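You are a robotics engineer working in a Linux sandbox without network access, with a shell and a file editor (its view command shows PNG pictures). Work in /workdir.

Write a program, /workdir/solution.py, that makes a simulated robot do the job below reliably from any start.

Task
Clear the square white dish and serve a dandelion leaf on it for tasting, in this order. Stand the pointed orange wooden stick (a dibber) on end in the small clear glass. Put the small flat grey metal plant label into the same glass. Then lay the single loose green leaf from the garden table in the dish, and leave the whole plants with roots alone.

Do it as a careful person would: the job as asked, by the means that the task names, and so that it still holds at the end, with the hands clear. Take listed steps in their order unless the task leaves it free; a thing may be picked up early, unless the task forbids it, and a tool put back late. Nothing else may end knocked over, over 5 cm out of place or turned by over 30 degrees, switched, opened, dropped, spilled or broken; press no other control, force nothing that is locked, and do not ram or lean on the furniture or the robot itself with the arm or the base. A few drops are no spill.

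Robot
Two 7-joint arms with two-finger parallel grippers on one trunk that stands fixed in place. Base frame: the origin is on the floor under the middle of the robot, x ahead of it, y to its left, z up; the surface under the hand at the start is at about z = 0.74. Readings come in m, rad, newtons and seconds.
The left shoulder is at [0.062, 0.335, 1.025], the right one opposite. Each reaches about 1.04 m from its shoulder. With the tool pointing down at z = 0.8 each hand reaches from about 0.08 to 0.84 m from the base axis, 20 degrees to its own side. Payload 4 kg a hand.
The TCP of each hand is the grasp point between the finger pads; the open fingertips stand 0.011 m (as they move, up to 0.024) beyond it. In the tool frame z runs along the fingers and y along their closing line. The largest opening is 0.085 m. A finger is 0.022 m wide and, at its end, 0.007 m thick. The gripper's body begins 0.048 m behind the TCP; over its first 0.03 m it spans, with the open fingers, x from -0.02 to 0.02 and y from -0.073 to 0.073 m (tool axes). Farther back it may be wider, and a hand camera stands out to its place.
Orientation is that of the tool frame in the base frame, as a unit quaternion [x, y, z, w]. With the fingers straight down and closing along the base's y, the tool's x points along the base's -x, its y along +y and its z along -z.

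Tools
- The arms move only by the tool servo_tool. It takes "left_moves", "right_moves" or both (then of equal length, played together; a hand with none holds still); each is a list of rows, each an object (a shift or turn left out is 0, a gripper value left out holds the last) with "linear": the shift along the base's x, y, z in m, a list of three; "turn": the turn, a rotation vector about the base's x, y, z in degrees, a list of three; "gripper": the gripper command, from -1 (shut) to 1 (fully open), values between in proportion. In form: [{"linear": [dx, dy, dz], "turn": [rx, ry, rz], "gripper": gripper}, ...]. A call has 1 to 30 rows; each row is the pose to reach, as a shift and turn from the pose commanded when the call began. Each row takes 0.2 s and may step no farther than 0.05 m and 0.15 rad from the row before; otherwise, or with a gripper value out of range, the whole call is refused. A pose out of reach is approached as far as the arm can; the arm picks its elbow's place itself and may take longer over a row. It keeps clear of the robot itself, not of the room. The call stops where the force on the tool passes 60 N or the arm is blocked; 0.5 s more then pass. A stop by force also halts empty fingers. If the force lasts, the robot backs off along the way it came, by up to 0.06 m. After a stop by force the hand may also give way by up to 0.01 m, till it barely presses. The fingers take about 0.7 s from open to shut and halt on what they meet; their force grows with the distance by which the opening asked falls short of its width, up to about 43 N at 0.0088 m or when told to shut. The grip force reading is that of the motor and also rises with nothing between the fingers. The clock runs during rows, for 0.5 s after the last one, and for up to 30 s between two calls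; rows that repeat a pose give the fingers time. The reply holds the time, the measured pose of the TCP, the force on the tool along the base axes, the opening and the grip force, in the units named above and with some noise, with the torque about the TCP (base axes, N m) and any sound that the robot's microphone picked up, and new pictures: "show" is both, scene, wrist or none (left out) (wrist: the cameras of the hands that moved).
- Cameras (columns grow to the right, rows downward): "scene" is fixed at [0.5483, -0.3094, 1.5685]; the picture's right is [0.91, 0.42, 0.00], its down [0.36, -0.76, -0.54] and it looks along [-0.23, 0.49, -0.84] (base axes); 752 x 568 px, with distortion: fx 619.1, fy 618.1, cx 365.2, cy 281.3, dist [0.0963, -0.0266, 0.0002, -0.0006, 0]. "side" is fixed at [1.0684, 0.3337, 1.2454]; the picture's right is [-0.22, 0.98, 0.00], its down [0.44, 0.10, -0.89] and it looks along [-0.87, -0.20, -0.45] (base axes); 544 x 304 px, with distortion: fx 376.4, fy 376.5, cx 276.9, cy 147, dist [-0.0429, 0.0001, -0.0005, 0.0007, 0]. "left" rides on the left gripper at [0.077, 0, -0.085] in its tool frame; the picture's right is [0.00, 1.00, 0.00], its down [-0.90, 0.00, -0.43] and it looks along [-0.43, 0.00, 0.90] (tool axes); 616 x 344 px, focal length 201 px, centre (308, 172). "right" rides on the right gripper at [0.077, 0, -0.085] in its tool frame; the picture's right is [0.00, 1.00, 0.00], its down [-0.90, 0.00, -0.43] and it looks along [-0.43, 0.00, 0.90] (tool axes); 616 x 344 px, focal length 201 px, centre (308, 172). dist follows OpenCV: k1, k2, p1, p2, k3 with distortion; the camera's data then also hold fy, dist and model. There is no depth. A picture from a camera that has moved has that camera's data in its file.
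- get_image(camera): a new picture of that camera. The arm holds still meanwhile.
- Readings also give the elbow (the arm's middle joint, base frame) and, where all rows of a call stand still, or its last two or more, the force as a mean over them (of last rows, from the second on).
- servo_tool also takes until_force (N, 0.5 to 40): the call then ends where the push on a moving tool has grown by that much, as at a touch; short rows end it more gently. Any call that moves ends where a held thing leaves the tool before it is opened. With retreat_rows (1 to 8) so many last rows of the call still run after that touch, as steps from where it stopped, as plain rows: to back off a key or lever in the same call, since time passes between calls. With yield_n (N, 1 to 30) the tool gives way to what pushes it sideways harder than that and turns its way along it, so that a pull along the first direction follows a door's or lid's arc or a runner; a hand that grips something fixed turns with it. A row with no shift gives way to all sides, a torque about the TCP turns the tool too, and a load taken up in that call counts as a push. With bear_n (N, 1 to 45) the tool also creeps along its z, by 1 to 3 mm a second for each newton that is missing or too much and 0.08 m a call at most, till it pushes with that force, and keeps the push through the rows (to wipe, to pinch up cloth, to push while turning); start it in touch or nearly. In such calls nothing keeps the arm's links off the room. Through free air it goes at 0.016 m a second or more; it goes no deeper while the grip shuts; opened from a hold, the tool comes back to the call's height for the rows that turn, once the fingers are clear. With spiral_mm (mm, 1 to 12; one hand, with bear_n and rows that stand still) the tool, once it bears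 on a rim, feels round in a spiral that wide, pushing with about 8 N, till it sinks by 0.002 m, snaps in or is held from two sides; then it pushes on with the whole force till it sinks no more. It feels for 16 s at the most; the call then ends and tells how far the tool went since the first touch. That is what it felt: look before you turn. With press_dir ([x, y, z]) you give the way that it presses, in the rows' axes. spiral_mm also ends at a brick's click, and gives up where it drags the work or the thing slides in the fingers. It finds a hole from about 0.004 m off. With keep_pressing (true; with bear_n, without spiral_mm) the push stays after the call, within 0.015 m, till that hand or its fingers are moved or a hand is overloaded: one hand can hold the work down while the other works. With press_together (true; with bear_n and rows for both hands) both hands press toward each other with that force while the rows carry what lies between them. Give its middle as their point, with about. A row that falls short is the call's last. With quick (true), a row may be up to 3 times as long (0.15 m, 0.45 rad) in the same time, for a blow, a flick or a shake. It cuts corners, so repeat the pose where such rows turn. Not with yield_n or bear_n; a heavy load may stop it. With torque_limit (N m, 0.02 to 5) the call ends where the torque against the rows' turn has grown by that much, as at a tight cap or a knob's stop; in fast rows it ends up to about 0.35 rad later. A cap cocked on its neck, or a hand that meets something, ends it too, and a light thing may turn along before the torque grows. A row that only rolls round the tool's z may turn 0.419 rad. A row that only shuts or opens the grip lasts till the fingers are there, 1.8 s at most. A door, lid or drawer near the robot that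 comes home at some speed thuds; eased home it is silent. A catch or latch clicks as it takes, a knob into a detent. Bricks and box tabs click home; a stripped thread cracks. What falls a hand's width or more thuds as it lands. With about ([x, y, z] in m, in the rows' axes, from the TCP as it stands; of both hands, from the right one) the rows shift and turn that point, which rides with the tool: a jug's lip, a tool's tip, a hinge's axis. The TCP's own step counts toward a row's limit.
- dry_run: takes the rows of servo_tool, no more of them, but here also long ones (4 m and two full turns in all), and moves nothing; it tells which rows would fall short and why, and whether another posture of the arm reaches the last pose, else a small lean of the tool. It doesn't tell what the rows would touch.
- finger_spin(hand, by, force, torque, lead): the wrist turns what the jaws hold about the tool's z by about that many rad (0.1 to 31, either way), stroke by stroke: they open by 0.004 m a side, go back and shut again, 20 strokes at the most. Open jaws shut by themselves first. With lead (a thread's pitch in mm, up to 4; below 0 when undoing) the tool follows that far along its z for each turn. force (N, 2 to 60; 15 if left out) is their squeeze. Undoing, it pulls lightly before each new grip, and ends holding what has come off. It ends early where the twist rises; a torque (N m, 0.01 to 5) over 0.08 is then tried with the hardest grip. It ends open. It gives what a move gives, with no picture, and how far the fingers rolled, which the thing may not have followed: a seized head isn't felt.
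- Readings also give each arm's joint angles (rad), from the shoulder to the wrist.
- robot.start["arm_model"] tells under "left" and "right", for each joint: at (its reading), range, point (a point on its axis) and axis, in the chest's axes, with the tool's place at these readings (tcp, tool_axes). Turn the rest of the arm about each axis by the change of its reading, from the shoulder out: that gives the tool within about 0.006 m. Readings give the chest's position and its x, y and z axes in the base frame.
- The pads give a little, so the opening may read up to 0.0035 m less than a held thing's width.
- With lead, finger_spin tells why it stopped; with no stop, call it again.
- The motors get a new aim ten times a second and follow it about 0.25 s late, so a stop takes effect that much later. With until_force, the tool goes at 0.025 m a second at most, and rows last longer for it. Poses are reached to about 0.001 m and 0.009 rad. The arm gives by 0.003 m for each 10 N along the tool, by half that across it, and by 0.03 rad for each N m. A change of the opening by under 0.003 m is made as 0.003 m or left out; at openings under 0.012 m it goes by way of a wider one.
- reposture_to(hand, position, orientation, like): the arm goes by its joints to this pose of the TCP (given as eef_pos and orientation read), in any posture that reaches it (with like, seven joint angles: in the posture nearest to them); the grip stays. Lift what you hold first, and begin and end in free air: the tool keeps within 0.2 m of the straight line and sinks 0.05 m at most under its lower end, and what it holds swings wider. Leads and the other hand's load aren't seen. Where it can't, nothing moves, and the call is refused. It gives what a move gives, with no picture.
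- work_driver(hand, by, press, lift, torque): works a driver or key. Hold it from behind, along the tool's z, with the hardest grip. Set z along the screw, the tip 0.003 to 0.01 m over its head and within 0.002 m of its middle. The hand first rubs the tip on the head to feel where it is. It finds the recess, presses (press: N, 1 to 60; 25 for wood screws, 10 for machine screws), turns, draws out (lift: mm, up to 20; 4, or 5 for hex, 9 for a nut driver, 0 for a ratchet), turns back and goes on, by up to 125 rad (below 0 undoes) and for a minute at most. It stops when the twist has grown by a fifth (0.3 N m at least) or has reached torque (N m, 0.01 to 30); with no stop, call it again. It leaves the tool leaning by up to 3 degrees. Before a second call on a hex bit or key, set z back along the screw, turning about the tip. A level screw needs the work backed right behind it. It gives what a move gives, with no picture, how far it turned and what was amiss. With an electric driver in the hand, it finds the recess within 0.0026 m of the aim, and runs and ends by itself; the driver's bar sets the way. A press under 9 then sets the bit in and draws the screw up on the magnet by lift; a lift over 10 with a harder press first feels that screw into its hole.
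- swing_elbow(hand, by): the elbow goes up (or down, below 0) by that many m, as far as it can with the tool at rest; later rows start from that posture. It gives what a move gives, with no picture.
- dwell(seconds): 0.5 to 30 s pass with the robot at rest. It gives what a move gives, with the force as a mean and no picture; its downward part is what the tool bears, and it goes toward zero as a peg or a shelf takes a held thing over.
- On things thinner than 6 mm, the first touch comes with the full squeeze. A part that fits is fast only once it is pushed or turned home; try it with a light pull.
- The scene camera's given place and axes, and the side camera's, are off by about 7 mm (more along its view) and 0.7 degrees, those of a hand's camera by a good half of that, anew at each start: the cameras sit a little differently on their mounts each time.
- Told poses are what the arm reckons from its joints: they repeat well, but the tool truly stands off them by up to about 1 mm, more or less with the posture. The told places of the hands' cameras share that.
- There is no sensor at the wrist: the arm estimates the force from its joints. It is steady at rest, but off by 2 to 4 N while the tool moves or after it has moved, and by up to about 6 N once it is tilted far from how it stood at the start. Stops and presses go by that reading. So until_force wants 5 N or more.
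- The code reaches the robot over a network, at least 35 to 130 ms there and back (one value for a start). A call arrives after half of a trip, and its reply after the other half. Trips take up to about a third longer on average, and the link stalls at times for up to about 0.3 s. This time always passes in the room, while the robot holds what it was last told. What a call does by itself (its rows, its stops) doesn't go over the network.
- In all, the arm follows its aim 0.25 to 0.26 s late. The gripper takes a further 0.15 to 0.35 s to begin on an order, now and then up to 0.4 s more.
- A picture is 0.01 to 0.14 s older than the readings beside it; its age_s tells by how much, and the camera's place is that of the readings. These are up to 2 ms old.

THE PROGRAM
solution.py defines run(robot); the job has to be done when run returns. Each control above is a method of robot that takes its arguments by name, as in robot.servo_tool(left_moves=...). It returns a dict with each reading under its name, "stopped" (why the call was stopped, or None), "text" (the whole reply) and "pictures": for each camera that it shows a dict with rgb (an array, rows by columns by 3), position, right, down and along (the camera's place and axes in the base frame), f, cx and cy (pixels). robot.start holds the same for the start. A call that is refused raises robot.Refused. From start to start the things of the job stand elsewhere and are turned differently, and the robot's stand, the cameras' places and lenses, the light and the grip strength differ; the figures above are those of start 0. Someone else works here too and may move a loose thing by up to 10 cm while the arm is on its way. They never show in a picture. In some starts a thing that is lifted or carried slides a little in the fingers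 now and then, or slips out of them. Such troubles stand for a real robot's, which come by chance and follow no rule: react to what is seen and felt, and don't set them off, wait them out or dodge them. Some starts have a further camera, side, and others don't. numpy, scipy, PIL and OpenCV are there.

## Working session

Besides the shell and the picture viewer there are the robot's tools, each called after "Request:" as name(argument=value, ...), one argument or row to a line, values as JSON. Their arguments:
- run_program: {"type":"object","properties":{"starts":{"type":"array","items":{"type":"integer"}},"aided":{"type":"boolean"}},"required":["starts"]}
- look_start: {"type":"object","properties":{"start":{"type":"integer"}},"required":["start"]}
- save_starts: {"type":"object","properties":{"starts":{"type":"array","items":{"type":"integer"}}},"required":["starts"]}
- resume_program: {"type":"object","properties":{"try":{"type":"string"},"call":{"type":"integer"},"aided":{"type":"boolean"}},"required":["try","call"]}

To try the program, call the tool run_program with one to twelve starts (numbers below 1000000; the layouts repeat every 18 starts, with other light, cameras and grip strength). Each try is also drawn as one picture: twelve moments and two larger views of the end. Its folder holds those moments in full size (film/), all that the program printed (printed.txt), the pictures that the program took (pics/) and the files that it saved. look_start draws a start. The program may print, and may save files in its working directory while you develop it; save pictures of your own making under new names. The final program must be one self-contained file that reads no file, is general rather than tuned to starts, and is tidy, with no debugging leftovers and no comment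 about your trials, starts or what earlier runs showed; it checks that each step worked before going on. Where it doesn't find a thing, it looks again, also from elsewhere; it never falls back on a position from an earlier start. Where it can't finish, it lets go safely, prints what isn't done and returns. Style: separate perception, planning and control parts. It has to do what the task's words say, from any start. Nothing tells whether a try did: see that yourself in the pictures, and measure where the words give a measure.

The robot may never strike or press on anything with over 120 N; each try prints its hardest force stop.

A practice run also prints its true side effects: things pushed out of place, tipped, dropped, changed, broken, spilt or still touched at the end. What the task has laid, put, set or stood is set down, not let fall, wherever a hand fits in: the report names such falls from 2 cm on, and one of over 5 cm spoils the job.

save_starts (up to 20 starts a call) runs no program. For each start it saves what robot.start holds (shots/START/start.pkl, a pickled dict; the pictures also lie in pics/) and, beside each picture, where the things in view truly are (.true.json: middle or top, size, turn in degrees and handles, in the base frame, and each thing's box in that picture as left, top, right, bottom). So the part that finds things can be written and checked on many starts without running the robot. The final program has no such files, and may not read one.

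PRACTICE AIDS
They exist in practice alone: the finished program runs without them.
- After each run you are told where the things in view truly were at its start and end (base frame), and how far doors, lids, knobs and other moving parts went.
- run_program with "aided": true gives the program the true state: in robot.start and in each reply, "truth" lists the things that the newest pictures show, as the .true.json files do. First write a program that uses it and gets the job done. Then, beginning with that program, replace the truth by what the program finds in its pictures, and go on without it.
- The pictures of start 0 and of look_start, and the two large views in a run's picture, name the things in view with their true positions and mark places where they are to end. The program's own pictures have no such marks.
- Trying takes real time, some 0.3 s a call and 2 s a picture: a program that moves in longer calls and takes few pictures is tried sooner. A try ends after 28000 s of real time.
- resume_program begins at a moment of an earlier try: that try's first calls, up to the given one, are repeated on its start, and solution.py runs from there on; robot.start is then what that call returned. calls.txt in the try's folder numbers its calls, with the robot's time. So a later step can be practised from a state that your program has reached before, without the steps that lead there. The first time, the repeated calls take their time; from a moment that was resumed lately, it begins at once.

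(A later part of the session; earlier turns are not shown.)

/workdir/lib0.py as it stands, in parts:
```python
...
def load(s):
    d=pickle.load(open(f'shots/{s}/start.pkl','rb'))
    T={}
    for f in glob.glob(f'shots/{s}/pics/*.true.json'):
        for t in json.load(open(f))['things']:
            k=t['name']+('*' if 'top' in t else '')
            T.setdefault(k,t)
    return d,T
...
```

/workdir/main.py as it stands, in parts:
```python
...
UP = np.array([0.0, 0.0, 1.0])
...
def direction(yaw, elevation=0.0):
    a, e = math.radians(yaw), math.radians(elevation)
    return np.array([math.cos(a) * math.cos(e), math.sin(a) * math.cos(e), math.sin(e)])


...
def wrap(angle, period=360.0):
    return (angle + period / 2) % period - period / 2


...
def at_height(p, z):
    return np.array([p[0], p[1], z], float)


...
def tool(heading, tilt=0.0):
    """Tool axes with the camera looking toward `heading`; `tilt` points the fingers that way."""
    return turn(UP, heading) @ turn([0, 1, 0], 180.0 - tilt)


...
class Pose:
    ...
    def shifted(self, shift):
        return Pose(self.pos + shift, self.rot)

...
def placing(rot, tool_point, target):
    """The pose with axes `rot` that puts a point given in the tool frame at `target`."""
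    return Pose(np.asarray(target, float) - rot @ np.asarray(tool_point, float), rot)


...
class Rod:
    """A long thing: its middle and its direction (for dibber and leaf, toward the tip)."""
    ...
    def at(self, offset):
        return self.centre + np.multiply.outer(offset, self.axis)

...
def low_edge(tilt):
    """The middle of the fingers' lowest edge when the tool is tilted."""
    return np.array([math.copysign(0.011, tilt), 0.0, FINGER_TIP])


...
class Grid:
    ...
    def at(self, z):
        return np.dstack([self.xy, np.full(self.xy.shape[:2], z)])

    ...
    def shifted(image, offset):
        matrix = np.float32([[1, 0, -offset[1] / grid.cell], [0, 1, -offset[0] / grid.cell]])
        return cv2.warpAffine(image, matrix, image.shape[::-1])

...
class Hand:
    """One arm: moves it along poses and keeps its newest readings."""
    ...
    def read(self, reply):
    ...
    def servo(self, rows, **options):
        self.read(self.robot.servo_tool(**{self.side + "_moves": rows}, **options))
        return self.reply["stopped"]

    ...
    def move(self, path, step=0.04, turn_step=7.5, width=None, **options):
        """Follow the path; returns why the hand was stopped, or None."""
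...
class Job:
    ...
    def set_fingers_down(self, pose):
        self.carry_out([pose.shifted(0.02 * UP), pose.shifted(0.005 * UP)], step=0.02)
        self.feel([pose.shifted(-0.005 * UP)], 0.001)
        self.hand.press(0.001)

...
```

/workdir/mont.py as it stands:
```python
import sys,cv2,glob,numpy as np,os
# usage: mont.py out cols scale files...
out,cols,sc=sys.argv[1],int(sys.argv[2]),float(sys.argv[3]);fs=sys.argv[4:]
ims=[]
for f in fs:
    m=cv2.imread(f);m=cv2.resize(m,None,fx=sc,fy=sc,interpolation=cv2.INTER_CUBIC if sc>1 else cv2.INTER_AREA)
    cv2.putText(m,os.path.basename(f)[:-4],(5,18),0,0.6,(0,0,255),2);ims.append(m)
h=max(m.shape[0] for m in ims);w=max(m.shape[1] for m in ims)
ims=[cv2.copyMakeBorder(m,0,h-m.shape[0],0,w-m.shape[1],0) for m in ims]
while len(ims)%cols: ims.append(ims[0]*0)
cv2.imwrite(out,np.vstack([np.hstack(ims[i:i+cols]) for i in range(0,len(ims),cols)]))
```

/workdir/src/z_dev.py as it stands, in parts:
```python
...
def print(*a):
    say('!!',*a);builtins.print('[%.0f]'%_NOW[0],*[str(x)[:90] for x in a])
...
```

```bash
cd /workdir; cat xp4.py; cat > lg.py <<'E'
import pickle,sys,numpy as np
L=pickle.load(open('runs/'+sys.argv[1]+'/log.pkl','rb'))
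for i in range(int(sys.argv[2]),int(sys.argv[3])+1):
    n,k,r=L[i]
    rows=k.get('left_moves',[])
    print(i,n,len(rows),{a:b for a,b in k.items() if 'moves' not in a},rows and {a:np.round(b,4).tolist() for a,b in rows[-1].items()})
    t=r['text']
    if 'left_eef_pos' in r:
        print('    ',t[:t.find('time')][:300].replace('\n',' '),r['time'],r['left_eef_pos'],r['left_orientation'],r['left_contact_force'],r['left_torque'],r['left_width'],r['left_grip_force'],r['left_joint angles'])
    else: print('    ',t[:300])
E
python lg.py 036_start200 58 63; python lg.py 036_start205 29 35;  python lg.py 036_start206 173 176
```

```text
def run(robot):
    import random
    job=Job(robot);hand=job.hand;out=open('out.txt','w')
    Hand(robot, "right").swing_aside(RIGHT_SHOULDER, RIGHT_REST)
    job.accomplish(job.survey, lambda: job.world.glass)
    job.accomplish(job.stand_dibber, job.dibber_is_in)
    lab=job.search("label", job.find_label, [job.world.dish.centre], 170)
    def truth():
        r=robot.servo_tool(left_moves=[{}],show='wrist');hand.read(r)
        t=[t for t in r['truth'] if t['name']=='zinc plant label' and 'top' not in t]
        return t[0] if t else None
    def pinch(c,yaw,tilt,off,z=0.740):
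        return placing(tool(yaw,tilt),low_edge(tilt),at_height(Rod(c,direction(yaw)).at(off),z))
    t=truth();c1=np.array(t['centre']);c0=c1+[-0.02,0.15,0]
    for _ in range(4):
        t=truth();p=pinch(np.array(t['centre']),158,-15,0.02,0.7457)
        job.travel(p.shifted(0.04*UP),0.015);job.set_fingers_down(p)
        if job.squeeze_label() and not hand.move([hand.pose.shifted(0.004*UP),hand.pose.shifted(0.03*UP),pinch(c0,158,-15,0.02).shifted(0.035*UP),pinch(c0,158,-15,0.02).shifted(0.003*UP)],step=0.012):break
        hand.grip(0.016,1);hand.move([hand.pose.shifted(0.04*UP)],step=0.02)
    hand.grip(0.016,1);hand.move([hand.pose.shifted(0.03*UP)],step=0.02)
    trials=list(TRIALS);random.Random(int(1e4*robot.start['left_eef_pos'][0])).shuffle(trials)
    for name,tilt,off,press,widths,roll in trials:
        t=truth()
        if not t or t['centre'][2]<0.739: print('gone',t and t['centre'],file=out);break
        yaw=158+wrap(t['yaw']-158,180)
        pose=pinch(np.array(t['centre']),yaw,tilt,off);pose=placing(turn(direction(yaw),roll)@pose.rot,low_edge(tilt),pose.to_base(low_edge(tilt)))
        hand.move([pose.shifted(0.012*UP),pose.shifted(0.004*UP)],width=0.016,step=0.02)
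        job.feel([pose.shifted(-0.005 * UP)], 0.001);zt=hand.pose.pos[2]
        if press:hand.press(press*0.001)
        z0=hand.pose.pos[2];o=['fz %.0f'%hand.reply['left_contact_force'][2]];res='ok'
        for w in widths:
            hand.grip(w*0.001,1);o.append('%.1f/%.0f'%(hand.width*1e3,hand.squeeze))
        o.append('rise %.1f roll %.1f'%((hand.pose.pos[2]-z0)*1e3,57.3*hand.pose.rot[2,1]))
        back=pinch(c0,158,tilt,off).shifted(0.0025*UP)
        if hand.width<0.008:res='RIDE'
        else:
            st=hand.move([hand.pose.shifted((0.004+0.001*press)*UP),back.shifted((0.012+0.001*press)*UP)],step=0.008) or hand.move([back],step=0.008)
            if st or hand.width<0.008:res='SLIP'
        print(name,res,'zt %.1f z0 %.1f'%((zt-pose.pos[2])*1e3,(z0-pose.pos[2])*1e3),*o,t['centre'][2],file=out,flush=True)
        hand.move([hand.pose.shifted((0 if res=='ok' else 0.012)*UP)]);hand.grip(0.016,1);hand.move([hand.pose.shifted(0.025*UP)],step=0.025)
58 servo_tool 4 {} {'linear': [-0.0008, -0.0008, -0.0352], 'turn': [-0.1017, -0.0192, 1.4667]}
      113.0 [0.4957, 0.1269, 0.7768] [0.968, -0.181, 0.17, 0.031] [1.0, 0.0, 0.3] [0.08, 0.15, -0.17] 0.0148 0.0 [0.48, 0.654, 0.037, 2.098, 0.168, 0.045, -0.251]
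59 servo_tool 11 {'until_force': 5} {'linear': [0.001, -0.0001, -0.0098], 'turn': [-0.1156, -0.0571, 0.1658]}
      115.1 [0.4967, 0.1264, 0.772] [0.968, -0.18, 0.17, 0.031] [0.7, 0.4, 0.8] [0.0, 0.12, -0.17] 0.0148 0.0 [0.482, 0.667, 0.04, 2.096, 0.168, 0.033, -0.251]
60 servo_tool 2 {} {'linear': [0.0, 0.0, -0.001]}
      116.2 [0.4968, 0.1263, 0.772] [0.968, -0.18, 0.171, 0.031] [1.1, 0.6, 2.9] [-0.04, 0.18, -0.2] 0.0148 0.2 [0.482, 0.668, 0.04, 2.096, 0.168, 0.031, -0.251]
61 servo_tool 4 {} {'gripper': -0.8353}
      118.0 [0.4972, 0.1255, 0.7732] [0.968, -0.181, 0.171, 0.033] [-0.1, 0.7, 4.8] [-0.18, 0.09, -0.23] 0.006 0.1 [0.478, 0.665, 0.037, 2.096, 0.168, 0.033, -0.251]
62 servo_tool 4 {} {'gripper': -0.6706}
      120.3 [0.4968, 0.1256, 0.7734] [0.968, -0.18, 0.17, 0.032] [0.7, 1.3, -0.4] [-0.11, 0.09, -0.24] 0.014 0.1 [0.482, 0.665, 0.038, 2.094, 0.166, 0.038, -0.251]
63 servo_tool 4 {} {'linear': [0.0, 0.0, 0.04], 'turn': [-0.0, 0.0, -0.0]}
      121.9 [0.4966, 0.1263, 0.8116] [0.968, -0.18, 0.17, 0.032] [0.1, 0.5, -1.4] [-0.09, 0.02, -0.19] 0.014 0.1 [0.457, 0.571, 0.007, 2.075, 0.164, 0.152, -0.241]
29 dry_run 4 {} {'linear': [0.0014, -0.0001, -0.0842], 'turn': [-5.3498, -15.3664, 0.138]}
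     left hand would fall short: row 3 (row 3: joint 4 at its end (1 is at the shoulder); short by 0.02 m and 0.0 rad; another posture of the arm reaches the last pose)
30 dry_run 4 {} {'linear': [0.0014, -0.0001, -0.0842], 'turn': [-5.3498, -15.3664, 0.138]}
     left hand would fall short: row 3 (row 3: joint 4 at its end (1 is at the shoulder); short by 0.022 m and 0.0 rad; another posture of the arm reaches the last pose)
31 dry_run 4 {} {'linear': [0.0071, -0.002, -0.0828], 'turn': [-5.3498, -15.3664, 0.138]}
     every row is in reach
32 servo_tool 6 {} {'linear': [-0.0137, 0.0049, -0.0378], 'turn': [-5.3498, -15.3664, 0.138]}
      62.2 [0.3798, 0.1785, 0.8251] [0.962, -0.158, 0.219, 0.036] [-0.7, 0.8, -0.4] [-0.02, -0.14, 0.25] 0.0255 0.1 [-0.356, 1.065, -1.503, 2.527, 1.775, 1.255, -1.946]
33 servo_tool 1 {'show': 'wrist'} {}
      63.2 [0.3799, 0.1786, 0.8253] [0.962, -0.158, 0.219, 0.036] [-0.7, 0.8, -0.4] [-0.03, -0.14, 0.25] 0.0255 0.0 [-0.356, 1.065, -1.503, 2.527, 1.775, 1.255, -1.946]
34 servo_tool 3 {} {'linear': [0.0047, 0.0001, -0.0252], 'turn': [-0.11, -0.3382, 0.1643]}
      66.8 [0.3799, 0.1785, 0.8252] [0.962, -0.158, 0.219, 0.036] [-0.7, 0.8, -0.4] [-0.03, -0.14, 0.25] 0.0255 0.0 [-0.356, 1.065, -1.503, 2.527, 1.775, 1.255, -1.946]
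35 servo_tool 4 {} {'gripper': -0.2118}
      68.6 [0.3799, 0.1785, 0.8252] [0.962, -0.158, 0.219, 0.036] [-0.7, 0.8, -0.4] [-0.04, -0.14, 0.24] 0.0337 0.1 [-0.356, 1.065, -1.503, 2.527, 1.775, 1.255, -1.946]
173 dry_run 5 {} {'linear': [-0.0299, 0.2129, 0.0044], 'turn': [16.6302, 52.9307, 8.4701]}
     every row is in reach
174 servo_tool 13 {} {'linear': [-0.0238, 0.2115, 0.0641], 'turn': [16.6302, 52.9307, 8.4701]}
      280.6 [0.3811, 0.4053, 0.8841] [0.951, -0.106, -0.287, -0.032] [1.7, 2.3, 0.1] [-0.16, 0.29, 0.13] 0.0101 26.9 [-0.463, 0.766, -0.632, 1.639, 0.459, 1.499, -0.12]
175 servo_tool 1 {'show': 'wrist'} {}
      281.4 [0.3812, 0.4053, 0.884] [0.951, -0.106, -0.287, -0.033] [1.7, 2.3, 0.1] [-0.15, 0.27, 0.13] 0.0101 27.6 [-0.461, 0.766, -0.632, 1.641, 0.459, 1.497, -0.122]
176 servo_tool 16 {'until_force': 5} {'linear': [-0.0052, 0.0013, -0.0597], 'turn': [-0.133, -0.0869, -0.3172]}
      284.4 [0.378, 0.4066, 0.844] [0.951, -0.11, -0.287, -0.033] [1.8, 1.7, -0.3] [-0.19, 0.45, 0.03] 0.0101 27.1 [-0.445, 0.827, -0.6, 1.682, 0.494, 1.405, -0.143]
```

```bash
cd /workdir; ls runs/036_start206/pics | grep left.png | tr '\n' ' '; ls runs/036_start206/film; python - <<'E'
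import pickle,numpy as np
L=pickle.load(open('runs/036_start206/log.pkl','rb'))
print(L[0][2]['arm_model']['left'])
E
```

```text
000_left.png 003_left.png 007_left.png 010_left.png 014_left.png 017_left.png 021_left.png 024_left.png 028_left.png 032_left.png 041_left.png 048_left.png 052_left.png 055_left.png 059_left.png 068_left.png 075_left.png 079_left.png 082_left.png 086_left.png 091_left.png 098_left.png 102_left.png 105_left.png 109_left.png 118_left.png 129_left.png 132_left.png 136_left.png 139_left.png 144_left.png 152_left.png 160_left.png 164_left.png 167_left.png 171_left.png 174_left.png 186_left.png 197_left.png 205_left.png 215_left.png 219_left.png 222_left.png 225_left.png 239_left.png 246_left.png 256_left.png 260_left.png 263_left.png 266_left.png 279_left.png 287_left.png 297_left.png 300_left.png 303_left.png 306_left.png 324_left.png 333_left.png 337_left.png 340_left.png 343_left.png 347_left.png 356_left.png 361_left.png 364_left.png 368_left.png 371_left.png 374_left.png 380_left.png 383_left.png 391_left.png 00_0s.png
01_26s.png
02_64s.png
03_90s.png
04_116s.png
05_152s.png
06_183s.png
07_228s.png
08_284s.png
09_354s.png
10_440s.png
11_528s.png
{'at': [0.27053, 0.32097, 0.84526, 1.49121, -0.23981, 1.43745, -2.5611], 'range': [[-3.05433, 3.05433], [-2.19911, 2.19911], [-3.05433, 3.05433], [0.03491, 2.53073], [-3.05433, 3.05433], [-2.04204, 2.04204], [-3.05433, 3.05433]], 'point': [[0.06, 0.33, -0.1284], [0.0614, 0.3352, 0.0], [0.1271, 0.3236, 0.1996], [0.1943, 0.3006, 0.3978], [0.3702, 0.4087, 0.3685], [0.458, 0.4662, 0.3543], [0.458, 0.4662, 0.1869]], 'axis': [[0.0, 0.0, -1.0], [0.2672, 0.9637, 0.0], [0.304, -0.0843, 0.9489], [-0.5068, 0.8291, 0.236], [0.8282, 0.5443, -0.1333], [-0.5491, 0.8358, 0.0006], [-0.0006, 0.0004, -1.0]], 'slides': [False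, False, False, False, False, False, False], 'tcp': [0.4579, 0.4662, 0.0448], 'tool_axes': [[-1.0, -0.0007, 0.0006], [-0.0007, 1.0, 0.0004], [-0.0006, 0.0004, -1.0]]}
```

```bash
cd /workdir; P=runs/036_start206/pics; python mont.py m.png 2 1.2 $P/186_left.png $P/205_left.png $P/225_left.png $P/333_left.png
```

```text
(no output)
```

View /workdir/m.png

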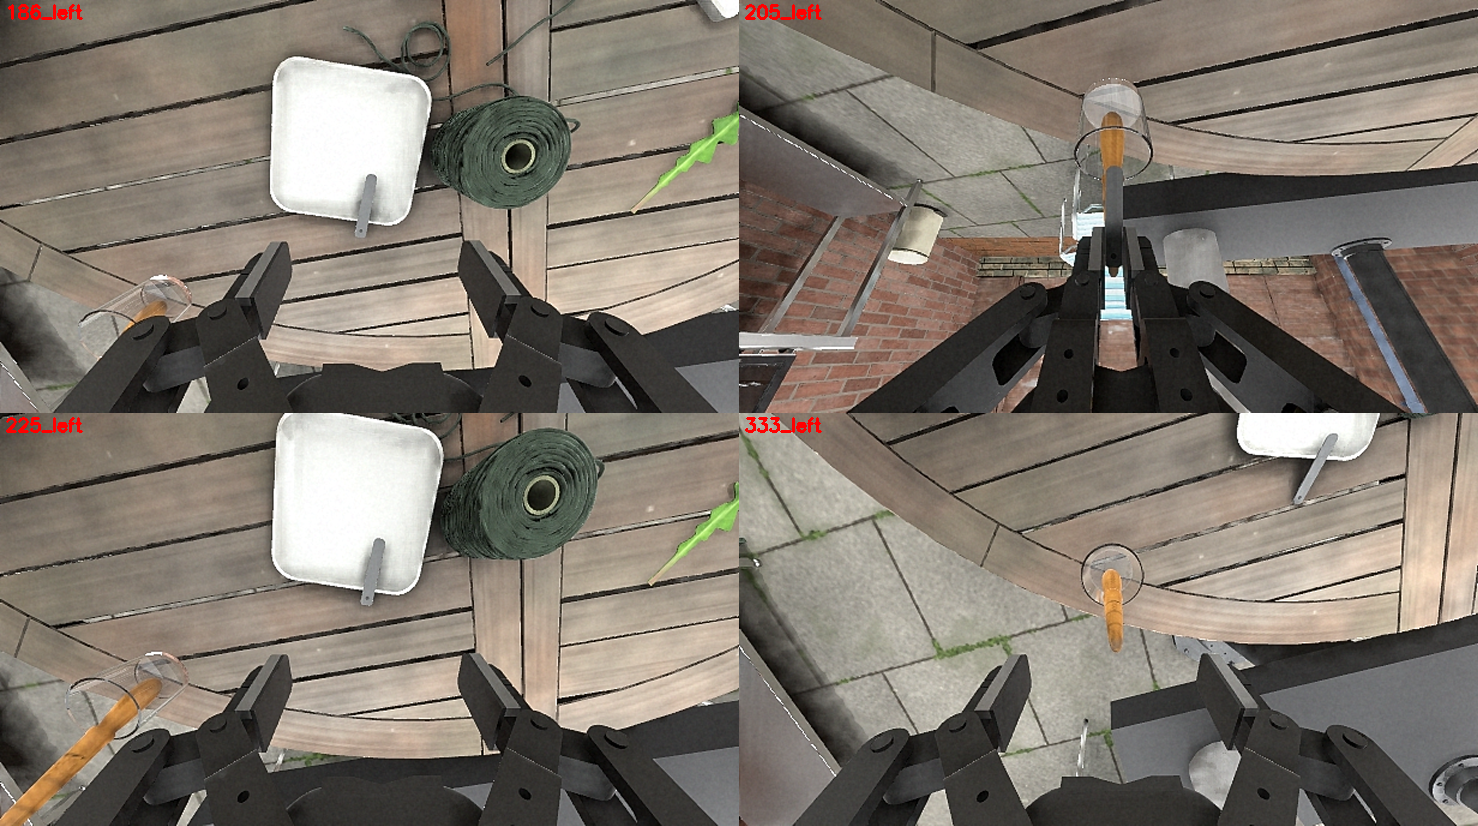

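View /workdir/runs/036_start206/film/08_284s.png

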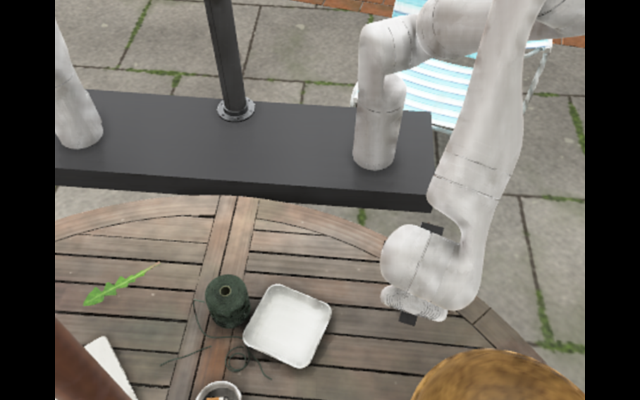

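```bash
cd /workdir; python lg.py 036_start206 212 214 | cut -c1-400; cat > xq1.py <<'E'

def run(robot):
    hand=Hand(robot,'left')
    def truth(tag):
        r=robot.servo_tool(left_moves=[{}],show='both');hand.read(r)
        T={t['name']:t for t in r['truth'] if 'top' not in t}
        print(tag,(hand.pose.pos*1000).round(1),hand.width,r['left_contact_force'],*[(n[:8],T[n]['centre'],T[n].get('yaw'),T[n].get('tilt')) for n in ('zinc plant label','wooden dibber') if n in T])
    truth('start')
    goal=Pose(np.array([0.381,0.4025,0.8262]),hand.pose.rot)
    for i in range(3):
        s=hand.move([goal],step=0.004,until_force=5)
        print(s and s[:200]);truth('after')
        if not s:break
E
cat main.py xq1.py > solution.py
```

```text
212 servo_tool 14 {} {'linear': [-0.0177, 0.2039, 0.0665], 'turn': [26.856, 56.9668, -4.2226]}
      332.6 [0.387, 0.3987, 0.8858] [0.911, -0.222, -0.338, -0.083] [-0.1, -0.3, 1.0] [0.01, 0.07, -0.23] 0.0101 27.7 [-0.431, 0.92, -0.853, 1.587, 0.663, 1.71, -0.161]
213 servo_tool 1 {'show': 'wrist'} {}
      333.4 [0.3871, 0.3987, 0.8858] [0.911, -0.222, -0.338, -0.083] [-0.1, -0.3, 1.0] [0.01, 0.08, -0.23] 0.0101 27.2 [-0.431, 0.92, -0.853, 1.587, 0.665, 1.71, -0.161]
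214 servo_tool 17 {'until_force': 5} {'linear': [-0.0061, 0.0038, -0.0596], 'turn': [-0.0145, 0.1156, -0.0439]}
      335.7 [0.3847, 0.4005, 0.8622] [0.911, -0.222, -0.338, -0.083] [0.4, 1.1, 2.6] [-0.2, 0.04, -0.18] 0.0101 28.3 [-0.426, 0.951, -0.831, 1.611, 0.684, 1.66, -0.176]
```

Request:
resume_program(
  try="036_start206",
  call=213,
  aided=true,
)

```text
start 206: the program ran to its end; ended at 341 s after 5 calls; force stops 0; side effects: plant label is still touched; picture: runs/037_start206/film.png
truly, at the start (base frame, m): wooden dibber middle [0.43, 0.162, 0.76], turned 161.0 degrees; small glass top [0.363, 0.408, 0.749], turned -8.0 degrees; zinc plant label middle [0.465, 0.171, 0.747], turned -22.0 degrees; dandelion leaf middle [0.42, -0.121, 0.741], its own corners [[0.368, -0.068, 0.741], [0.431, -0.165, 0.743], [0.464, -0.154, 0.743], [0.373, -0.064, 0.741]], 100% lying open; dish top [0.478, 0.191, 0.746], turned 71.0 degrees; small glass middle [0.363, 0.408, 0.769], turned -8.0 degrees; twine spool middle [0.456, 0.086, 0.778], turned 90.0 degrees; wooden salad bowl middle [0.665, 0.51, 0.795], turned 90.0 degrees; twine end middle [0.502, 0.082, 0.752]; short twine middle [0.541, 0.027, 0.741]; twine coil middle [0.542, 0.114, 0.742]; square dish middle [0.477, 0.191, 0.749], turned 71.0 degrees; cigarette stub middle [0.611, 0.096, 0.76], turned 98.0 degrees; cigarette stub middle [0.618, 0.086, 0.753], turned 170.0 degrees; cigarette stub middle [0.625, 0.098, 0.76], turned 78.0 degrees; cigarette stub middle [0.617, 0.108, 0.753], turned 174.0 degrees
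truly, at the end (base frame, m): wooden dibber middle [0.343, 0.413, 0.812], turned 167.0 degrees; small glass top [0.363, 0.408, 0.749], turned -8.0 degrees; zinc plant label middle [0.37, 0.408, 0.792], turned -25.0 degrees; dandelion leaf middle [0.42, -0.121, 0.741], its own corners [[0.368, -0.068, 0.741], [0.431, -0.165, 0.743], [0.464, -0.154, 0.743], [0.373, -0.064, 0.741]], 100% lying open; dish top [0.477, 0.191, 0.746], turned 71.0 degrees; small glass middle [0.363, 0.408, 0.769], turned -8.0 degrees; square dish middle [0.477, 0.191, 0.749], turned 71.0 degrees; wooden salad bowl middle [0.665, 0.51, 0.795], turned 90.0 degrees; twine spool middle [0.456, 0.086, 0.778], turned 90.0 degrees; twine coil middle [0.542, 0.114, 0.742]; twine end middle [0.502, 0.082, 0.752]; cigarette stub middle [0.622, 0.119, 0.753], turned -178.0 degrees; dandelion flower middle [0.738, 0.298, 0.748], turned 124.0 degrees; cigarette stub middle [0.617, 0.108, 0.753], turned 174.0 degrees; cigarette stub middle [0.611, 0.096, 0.76], turned 98.0 degrees; ashtray middle [0.62, 0.102, 0.753], turned 90.0 degrees
start [387.2 398.7 885.7] 0.0101 [-0.1, -0.3, 1.0] ('zinc pla', [0.377, 0.404, 0.851], -25.0, 74) ('wooden d', [0.343, 0.413, 0.812], 167.0, 74)
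stopped in row 4 (left hand): the force on the tool changed by as much as was asked; the commanded pose now lies on the row's line, as far along as the tool got
after [386.4 399.9 875.6] 0.0101 [0.7, 0.9, 2.7] ('zinc pla', [0.376, 0.405, 0.841], -25.0, 74) ('wooden d', [0.343, 0.413, 0.812], 167.0, 74)
None
after [380.4 402.2 826.4] 0.0101 [-0.1, 0.6, 4.3] ('zinc pla', [0.37, 0.408, 0.792], -25.0, 74) ('wooden d', [0.343, 0.413, 0.812], 167.0, 74)
```

```bash
cd /workdir; cat > xq1.py <<'E'

def run(robot):
    hand=Hand(robot,'left')
    def truth(tag):
        r=robot.servo_tool(left_moves=[{}],show='both');hand.read(r)
        T={t['name']:t for t in r['truth'] if 'top' not in t}
        print(tag,(hand.pose.pos*1000).round(1),hand.width,r['left_contact_force'],*[(n[:8],T[n]['centre'],T[n].get('yaw'),T[n].get('tilt')) for n in ('zinc plant label','square dish') if n in T])
    truth('start')
    hand.move([hand.pose.shifted(0.004*UP)],step=0.002);truth('up4')
    hand.move([hand.pose.shifted(0.03*UP)],step=0.01);truth('up')
E
cat main.py xq1.py > solution.py
```

```text
(no output)
```

Request:
resume_program(
  try="036_start200",
  call=61,
  aided=true,
)

```text
start 200: the program ran to its end; ended at 124 s after 5 calls; force stops 0; side effects: none; picture: runs/038_start200/film.png
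truly, at the start (base frame, m): wooden dibber middle [0.48, 0.112, 0.76], turned 161.0 degrees; small glass top [0.461, 0.417, 0.749], turned 66.0 degrees; zinc plant label middle [0.515, 0.121, 0.747], turned -22.0 degrees; dandelion leaf middle [0.47, -0.171, 0.741], its own corners [[0.418, -0.118, 0.741], [0.481, -0.215, 0.743], [0.514, -0.204, 0.743], [0.423, -0.114, 0.741]], 100% lying open; dish top [0.528, 0.141, 0.746], turned 71.0 degrees; small glass middle [0.461, 0.417, 0.769], turned 66.0 degrees; twine spool middle [0.506, 0.036, 0.778], turned 90.0 degrees; wooden salad bowl middle [0.715, 0.46, 0.795], turned 90.0 degrees; twine end middle [0.552, 0.032, 0.752]; short twine middle [0.591, -0.023, 0.741]; square dish middle [0.527, 0.141, 0.749], turned 71.0 degrees; twine coil middle [0.592, 0.064, 0.742]; cigarette stub middle [0.661, 0.046, 0.76], turned 98.0 degrees; cigarette stub middle [0.675, 0.048, 0.76], turned 78.0 degrees; cigarette stub middle [0.667, 0.058, 0.753], turned 174.0 degrees; cigarette stub middle [0.674, 0.047, 0.753], turned -174.0 degrees
truly, at the end (base frame, m): wooden dibber middle [0.447, 0.431, 0.812], turned 134.0 degrees; small glass top [0.461, 0.417, 0.749], turned 66.0 degrees; zinc plant label middle [0.514, 0.118, 0.741], turned -16.0 degrees; dandelion leaf middle [0.47, -0.171, 0.741], its own corners [[0.418, -0.118, 0.741], [0.481, -0.215, 0.743], [0.514, -0.204, 0.743], [0.423, -0.114, 0.741]], 100% lying open; dish top [0.528, 0.142, 0.746], turned 71.0 degrees; square dish middle [0.528, 0.142, 0.749], turned 71.0 degrees; twine spool middle [0.506, 0.036, 0.778], turned 90.0 degrees; twine end middle [0.552, 0.032, 0.752]; twine coil middle [0.592, 0.064, 0.742]; cigarette stub middle [0.661, 0.046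, 0.76], turned 98.0 degrees; short twine middle [0.591, -0.023, 0.741]; cigarette stub middle [0.667, 0.058, 0.753], turned 174.0 degrees; cigarette stub middle [0.672, 0.069, 0.753], turned -178.0 degrees; ashtray middle [0.67, 0.052, 0.753], turned 90.0 degrees; cigarette stub middle [0.675, 0.048, 0.76], turned 78.0 degrees; cigarette stub middle [0.674, 0.047, 0.753], turned -174.0 degrees
start [497.2 125.5 773.1] 0.006 [-0.2, 0.8, 4.7] ('zinc pla', [0.514, 0.118, 0.741], -16.0, 1) ('square d', [0.528, 0.142, 0.748], 71.0, 1)
up4 [497.1 126.5 775.1] 0.006 [0.6, 1.0, -1.5] ('zinc pla', [0.514, 0.118, 0.741], -16.0, 0) ('square d', [0.528, 0.142, 0.749], 71.0, 1)
up [496.8 126.5 804.7] 0.006 [0.1, 0.5, -0.5] ('zinc pla', [0.514, 0.118, 0.741], -16.0, 0) ('square d', [0.528, 0.142, 0.749], 71.0, 1)
```

```bash
cd /workdir; cat > xq2.py <<'E'

def run(robot):
    job=Job(robot);hand=job.hand
    def truth(tag=None):
        r=robot.servo_tool(left_moves=[{}],show='both');hand.read(r)
        T={t['name']:t for t in r['truth'] if 'top' not in t}
        if tag:print(tag,(hand.pose.pos*1000).round(1),r['left_contact_force'],*[(T[n]['centre'],T[n].get('yaw'),T[n].get('tilt')) for n in ('zinc plant label','square dish') if n in T])
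        return T
    T=truth('start');lab=T['zinc plant label'];yaw=158+wrap(lab['yaw']-158,180)
    rod=Rod(at_height(lab['centre'],0.747),direction(yaw))
    tilt=25
    p=placing(tool(yaw,tilt),low_edge(tilt),rod.at(-0.025))
    hand.move([p.shifted(0.06*UP)],width=0.0)
    job.set_fingers_down(p);truth('down')
    for i in range(9):
        hand.servo([{'linear':(rod.axis*0.0025*k).tolist()} for k in (1,2,2)]);truth(str(5*i+5))
    hand.move([hand.pose.shifted(0.03*UP)],step=0.01);truth('up')
E
cat main.py xq2.py > solution.py
```

```text
(no output)
```

Request:
resume_program(
  try="036_start200",
  call=54,
  aided=true,
)

```text
start 200: the program ran to its end; ended at 137 s after 26 calls; force stops 0; side effects: none; picture: runs/039_start200/film.png
truly, at the start (base frame, m): wooden dibber middle [0.48, 0.112, 0.76], turned 161.0 degrees; small glass top [0.461, 0.417, 0.749], turned 66.0 degrees; zinc plant label middle [0.515, 0.121, 0.747], turned -22.0 degrees; dandelion leaf middle [0.47, -0.171, 0.741], its own corners [[0.418, -0.118, 0.741], [0.481, -0.215, 0.743], [0.514, -0.204, 0.743], [0.423, -0.114, 0.741]], 100% lying open; dish top [0.528, 0.141, 0.746], turned 71.0 degrees; small glass middle [0.461, 0.417, 0.769], turned 66.0 degrees; twine spool middle [0.506, 0.036, 0.778], turned 90.0 degrees; wooden salad bowl middle [0.715, 0.46, 0.795], turned 90.0 degrees; twine end middle [0.552, 0.032, 0.752]; short twine middle [0.591, -0.023, 0.741]; square dish middle [0.527, 0.141, 0.749], turned 71.0 degrees; twine coil middle [0.592, 0.064, 0.742]; cigarette stub middle [0.661, 0.046, 0.76], turned 98.0 degrees; cigarette stub middle [0.675, 0.048, 0.76], turned 78.0 degrees; cigarette stub middle [0.667, 0.058, 0.753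], turned 174.0 degrees; cigarette stub middle [0.674, 0.047, 0.753], turned -174.0 degrees
truly, at the end (base frame, m): wooden dibber middle [0.447, 0.431, 0.812], turned 134.0 degrees; small glass top [0.461, 0.417, 0.749], turned 66.0 degrees; zinc plant label middle [0.501, 0.127, 0.746], turned -21.0 degrees; dandelion leaf middle [0.47, -0.171, 0.741], its own corners [[0.418, -0.118, 0.741], [0.481, -0.215, 0.743], [0.514, -0.204, 0.743], [0.423, -0.114, 0.741]], 100% lying open; dish top [0.527, 0.142, 0.746], turned 71.0 degrees; square dish middle [0.527, 0.142, 0.749], turned 71.0 degrees; twine spool middle [0.492, 0.039, 0.778], turned 104.0 degrees; twine end middle [0.552, 0.034, 0.752]; twine coil middle [0.592, 0.064, 0.742]; cigarette stub middle [0.661, 0.046, 0.76], turned 98.0 degrees; short twine middle [0.591, -0.023, 0.741]; cigarette stub middle [0.667, 0.058, 0.753], turned 174.0 degrees; cigarette stub middle [0.672, 0.069, 0.753], turned -178.0 degrees; ashtray middle [0.67, 0.052, 0.753], turned 90.0 degrees; cigarette stub middle [0.675, 0.048, 0.76], turned 78.0 degrees; cigarette stub middle [0.674, 0.047, 0.753], turned -174.0 degrees
start [485.2 149.3 862.6] [-0.2, -0.1, -1.6] ([0.515, 0.121, 0.747], -22.0, 1) ([0.527, 0.141, 0.749], 71.0, 1)
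down [538.9 111.6 774.1] [-0.9, 1.3, 2.8] ([0.515, 0.121, 0.747], -22.0, 1) ([0.527, 0.141, 0.748], 71.0, 1)
5 [534.7 113.6 773.7] [0.5, 2.3, 3.7] ([0.511, 0.123, 0.746], -21.0, 1) ([0.527, 0.142, 0.748], 71.0, 1)
10 [530.  115.4 773.6] [0.7, 1.1, 4.3] ([0.506, 0.125, 0.746], -21.0, 1) ([0.527, 0.142, 0.748], 71.0, 1)
15 [525.8 117.9 773.9] [0.6, 1.6, 5.5] ([0.502, 0.127, 0.746], -21.0, 1) ([0.527, 0.142, 0.748], 71.0, 1)
20 [522.3 119.5 774.2] [1.4, 2.8, 5.5] ([0.501, 0.127, 0.746], -21.0, 1) ([0.527, 0.142, 0.749], 71.0, 1)
25 [517.6 121.5 774.4] [2.6, 2.2, 6.0] ([0.501, 0.127, 0.746], -21.0, 1) ([0.527, 0.142, 0.749], 71.0, 1)
30 [513.  123.2 774.5] [2.3, 2.5, 6.2] ([0.501, 0.127, 0.746], -21.0, 1) ([0.527, 0.142, 0.749], 71.0, 1)
35 [508.4 125.2 774.7] [1.8, 2.1, 6.1] ([0.501, 0.127, 0.746], -21.0, 1) ([0.527, 0.142, 0.749], 71.0, 1)
40 [503.9 127.  774.7] [3.2, 2.8, 6.2] ([0.501, 0.127, 0.746], -21.0, 1) ([0.527, 0.142, 0.749], 71.0, 1)
45 [499.3 128.7 774.9] [3.1, 2.0, 7.2] ([0.501, 0.127, 0.746], -21.0, 1) ([0.527, 0.142, 0.749], 71.0, 1)
up [497.2 128.8 802.1] [-1.1, 0.9, 0.5] ([0.501, 0.127, 0.746], -21.0, 1) ([0.527, 0.142, 0.749], 71.0, 1)
```

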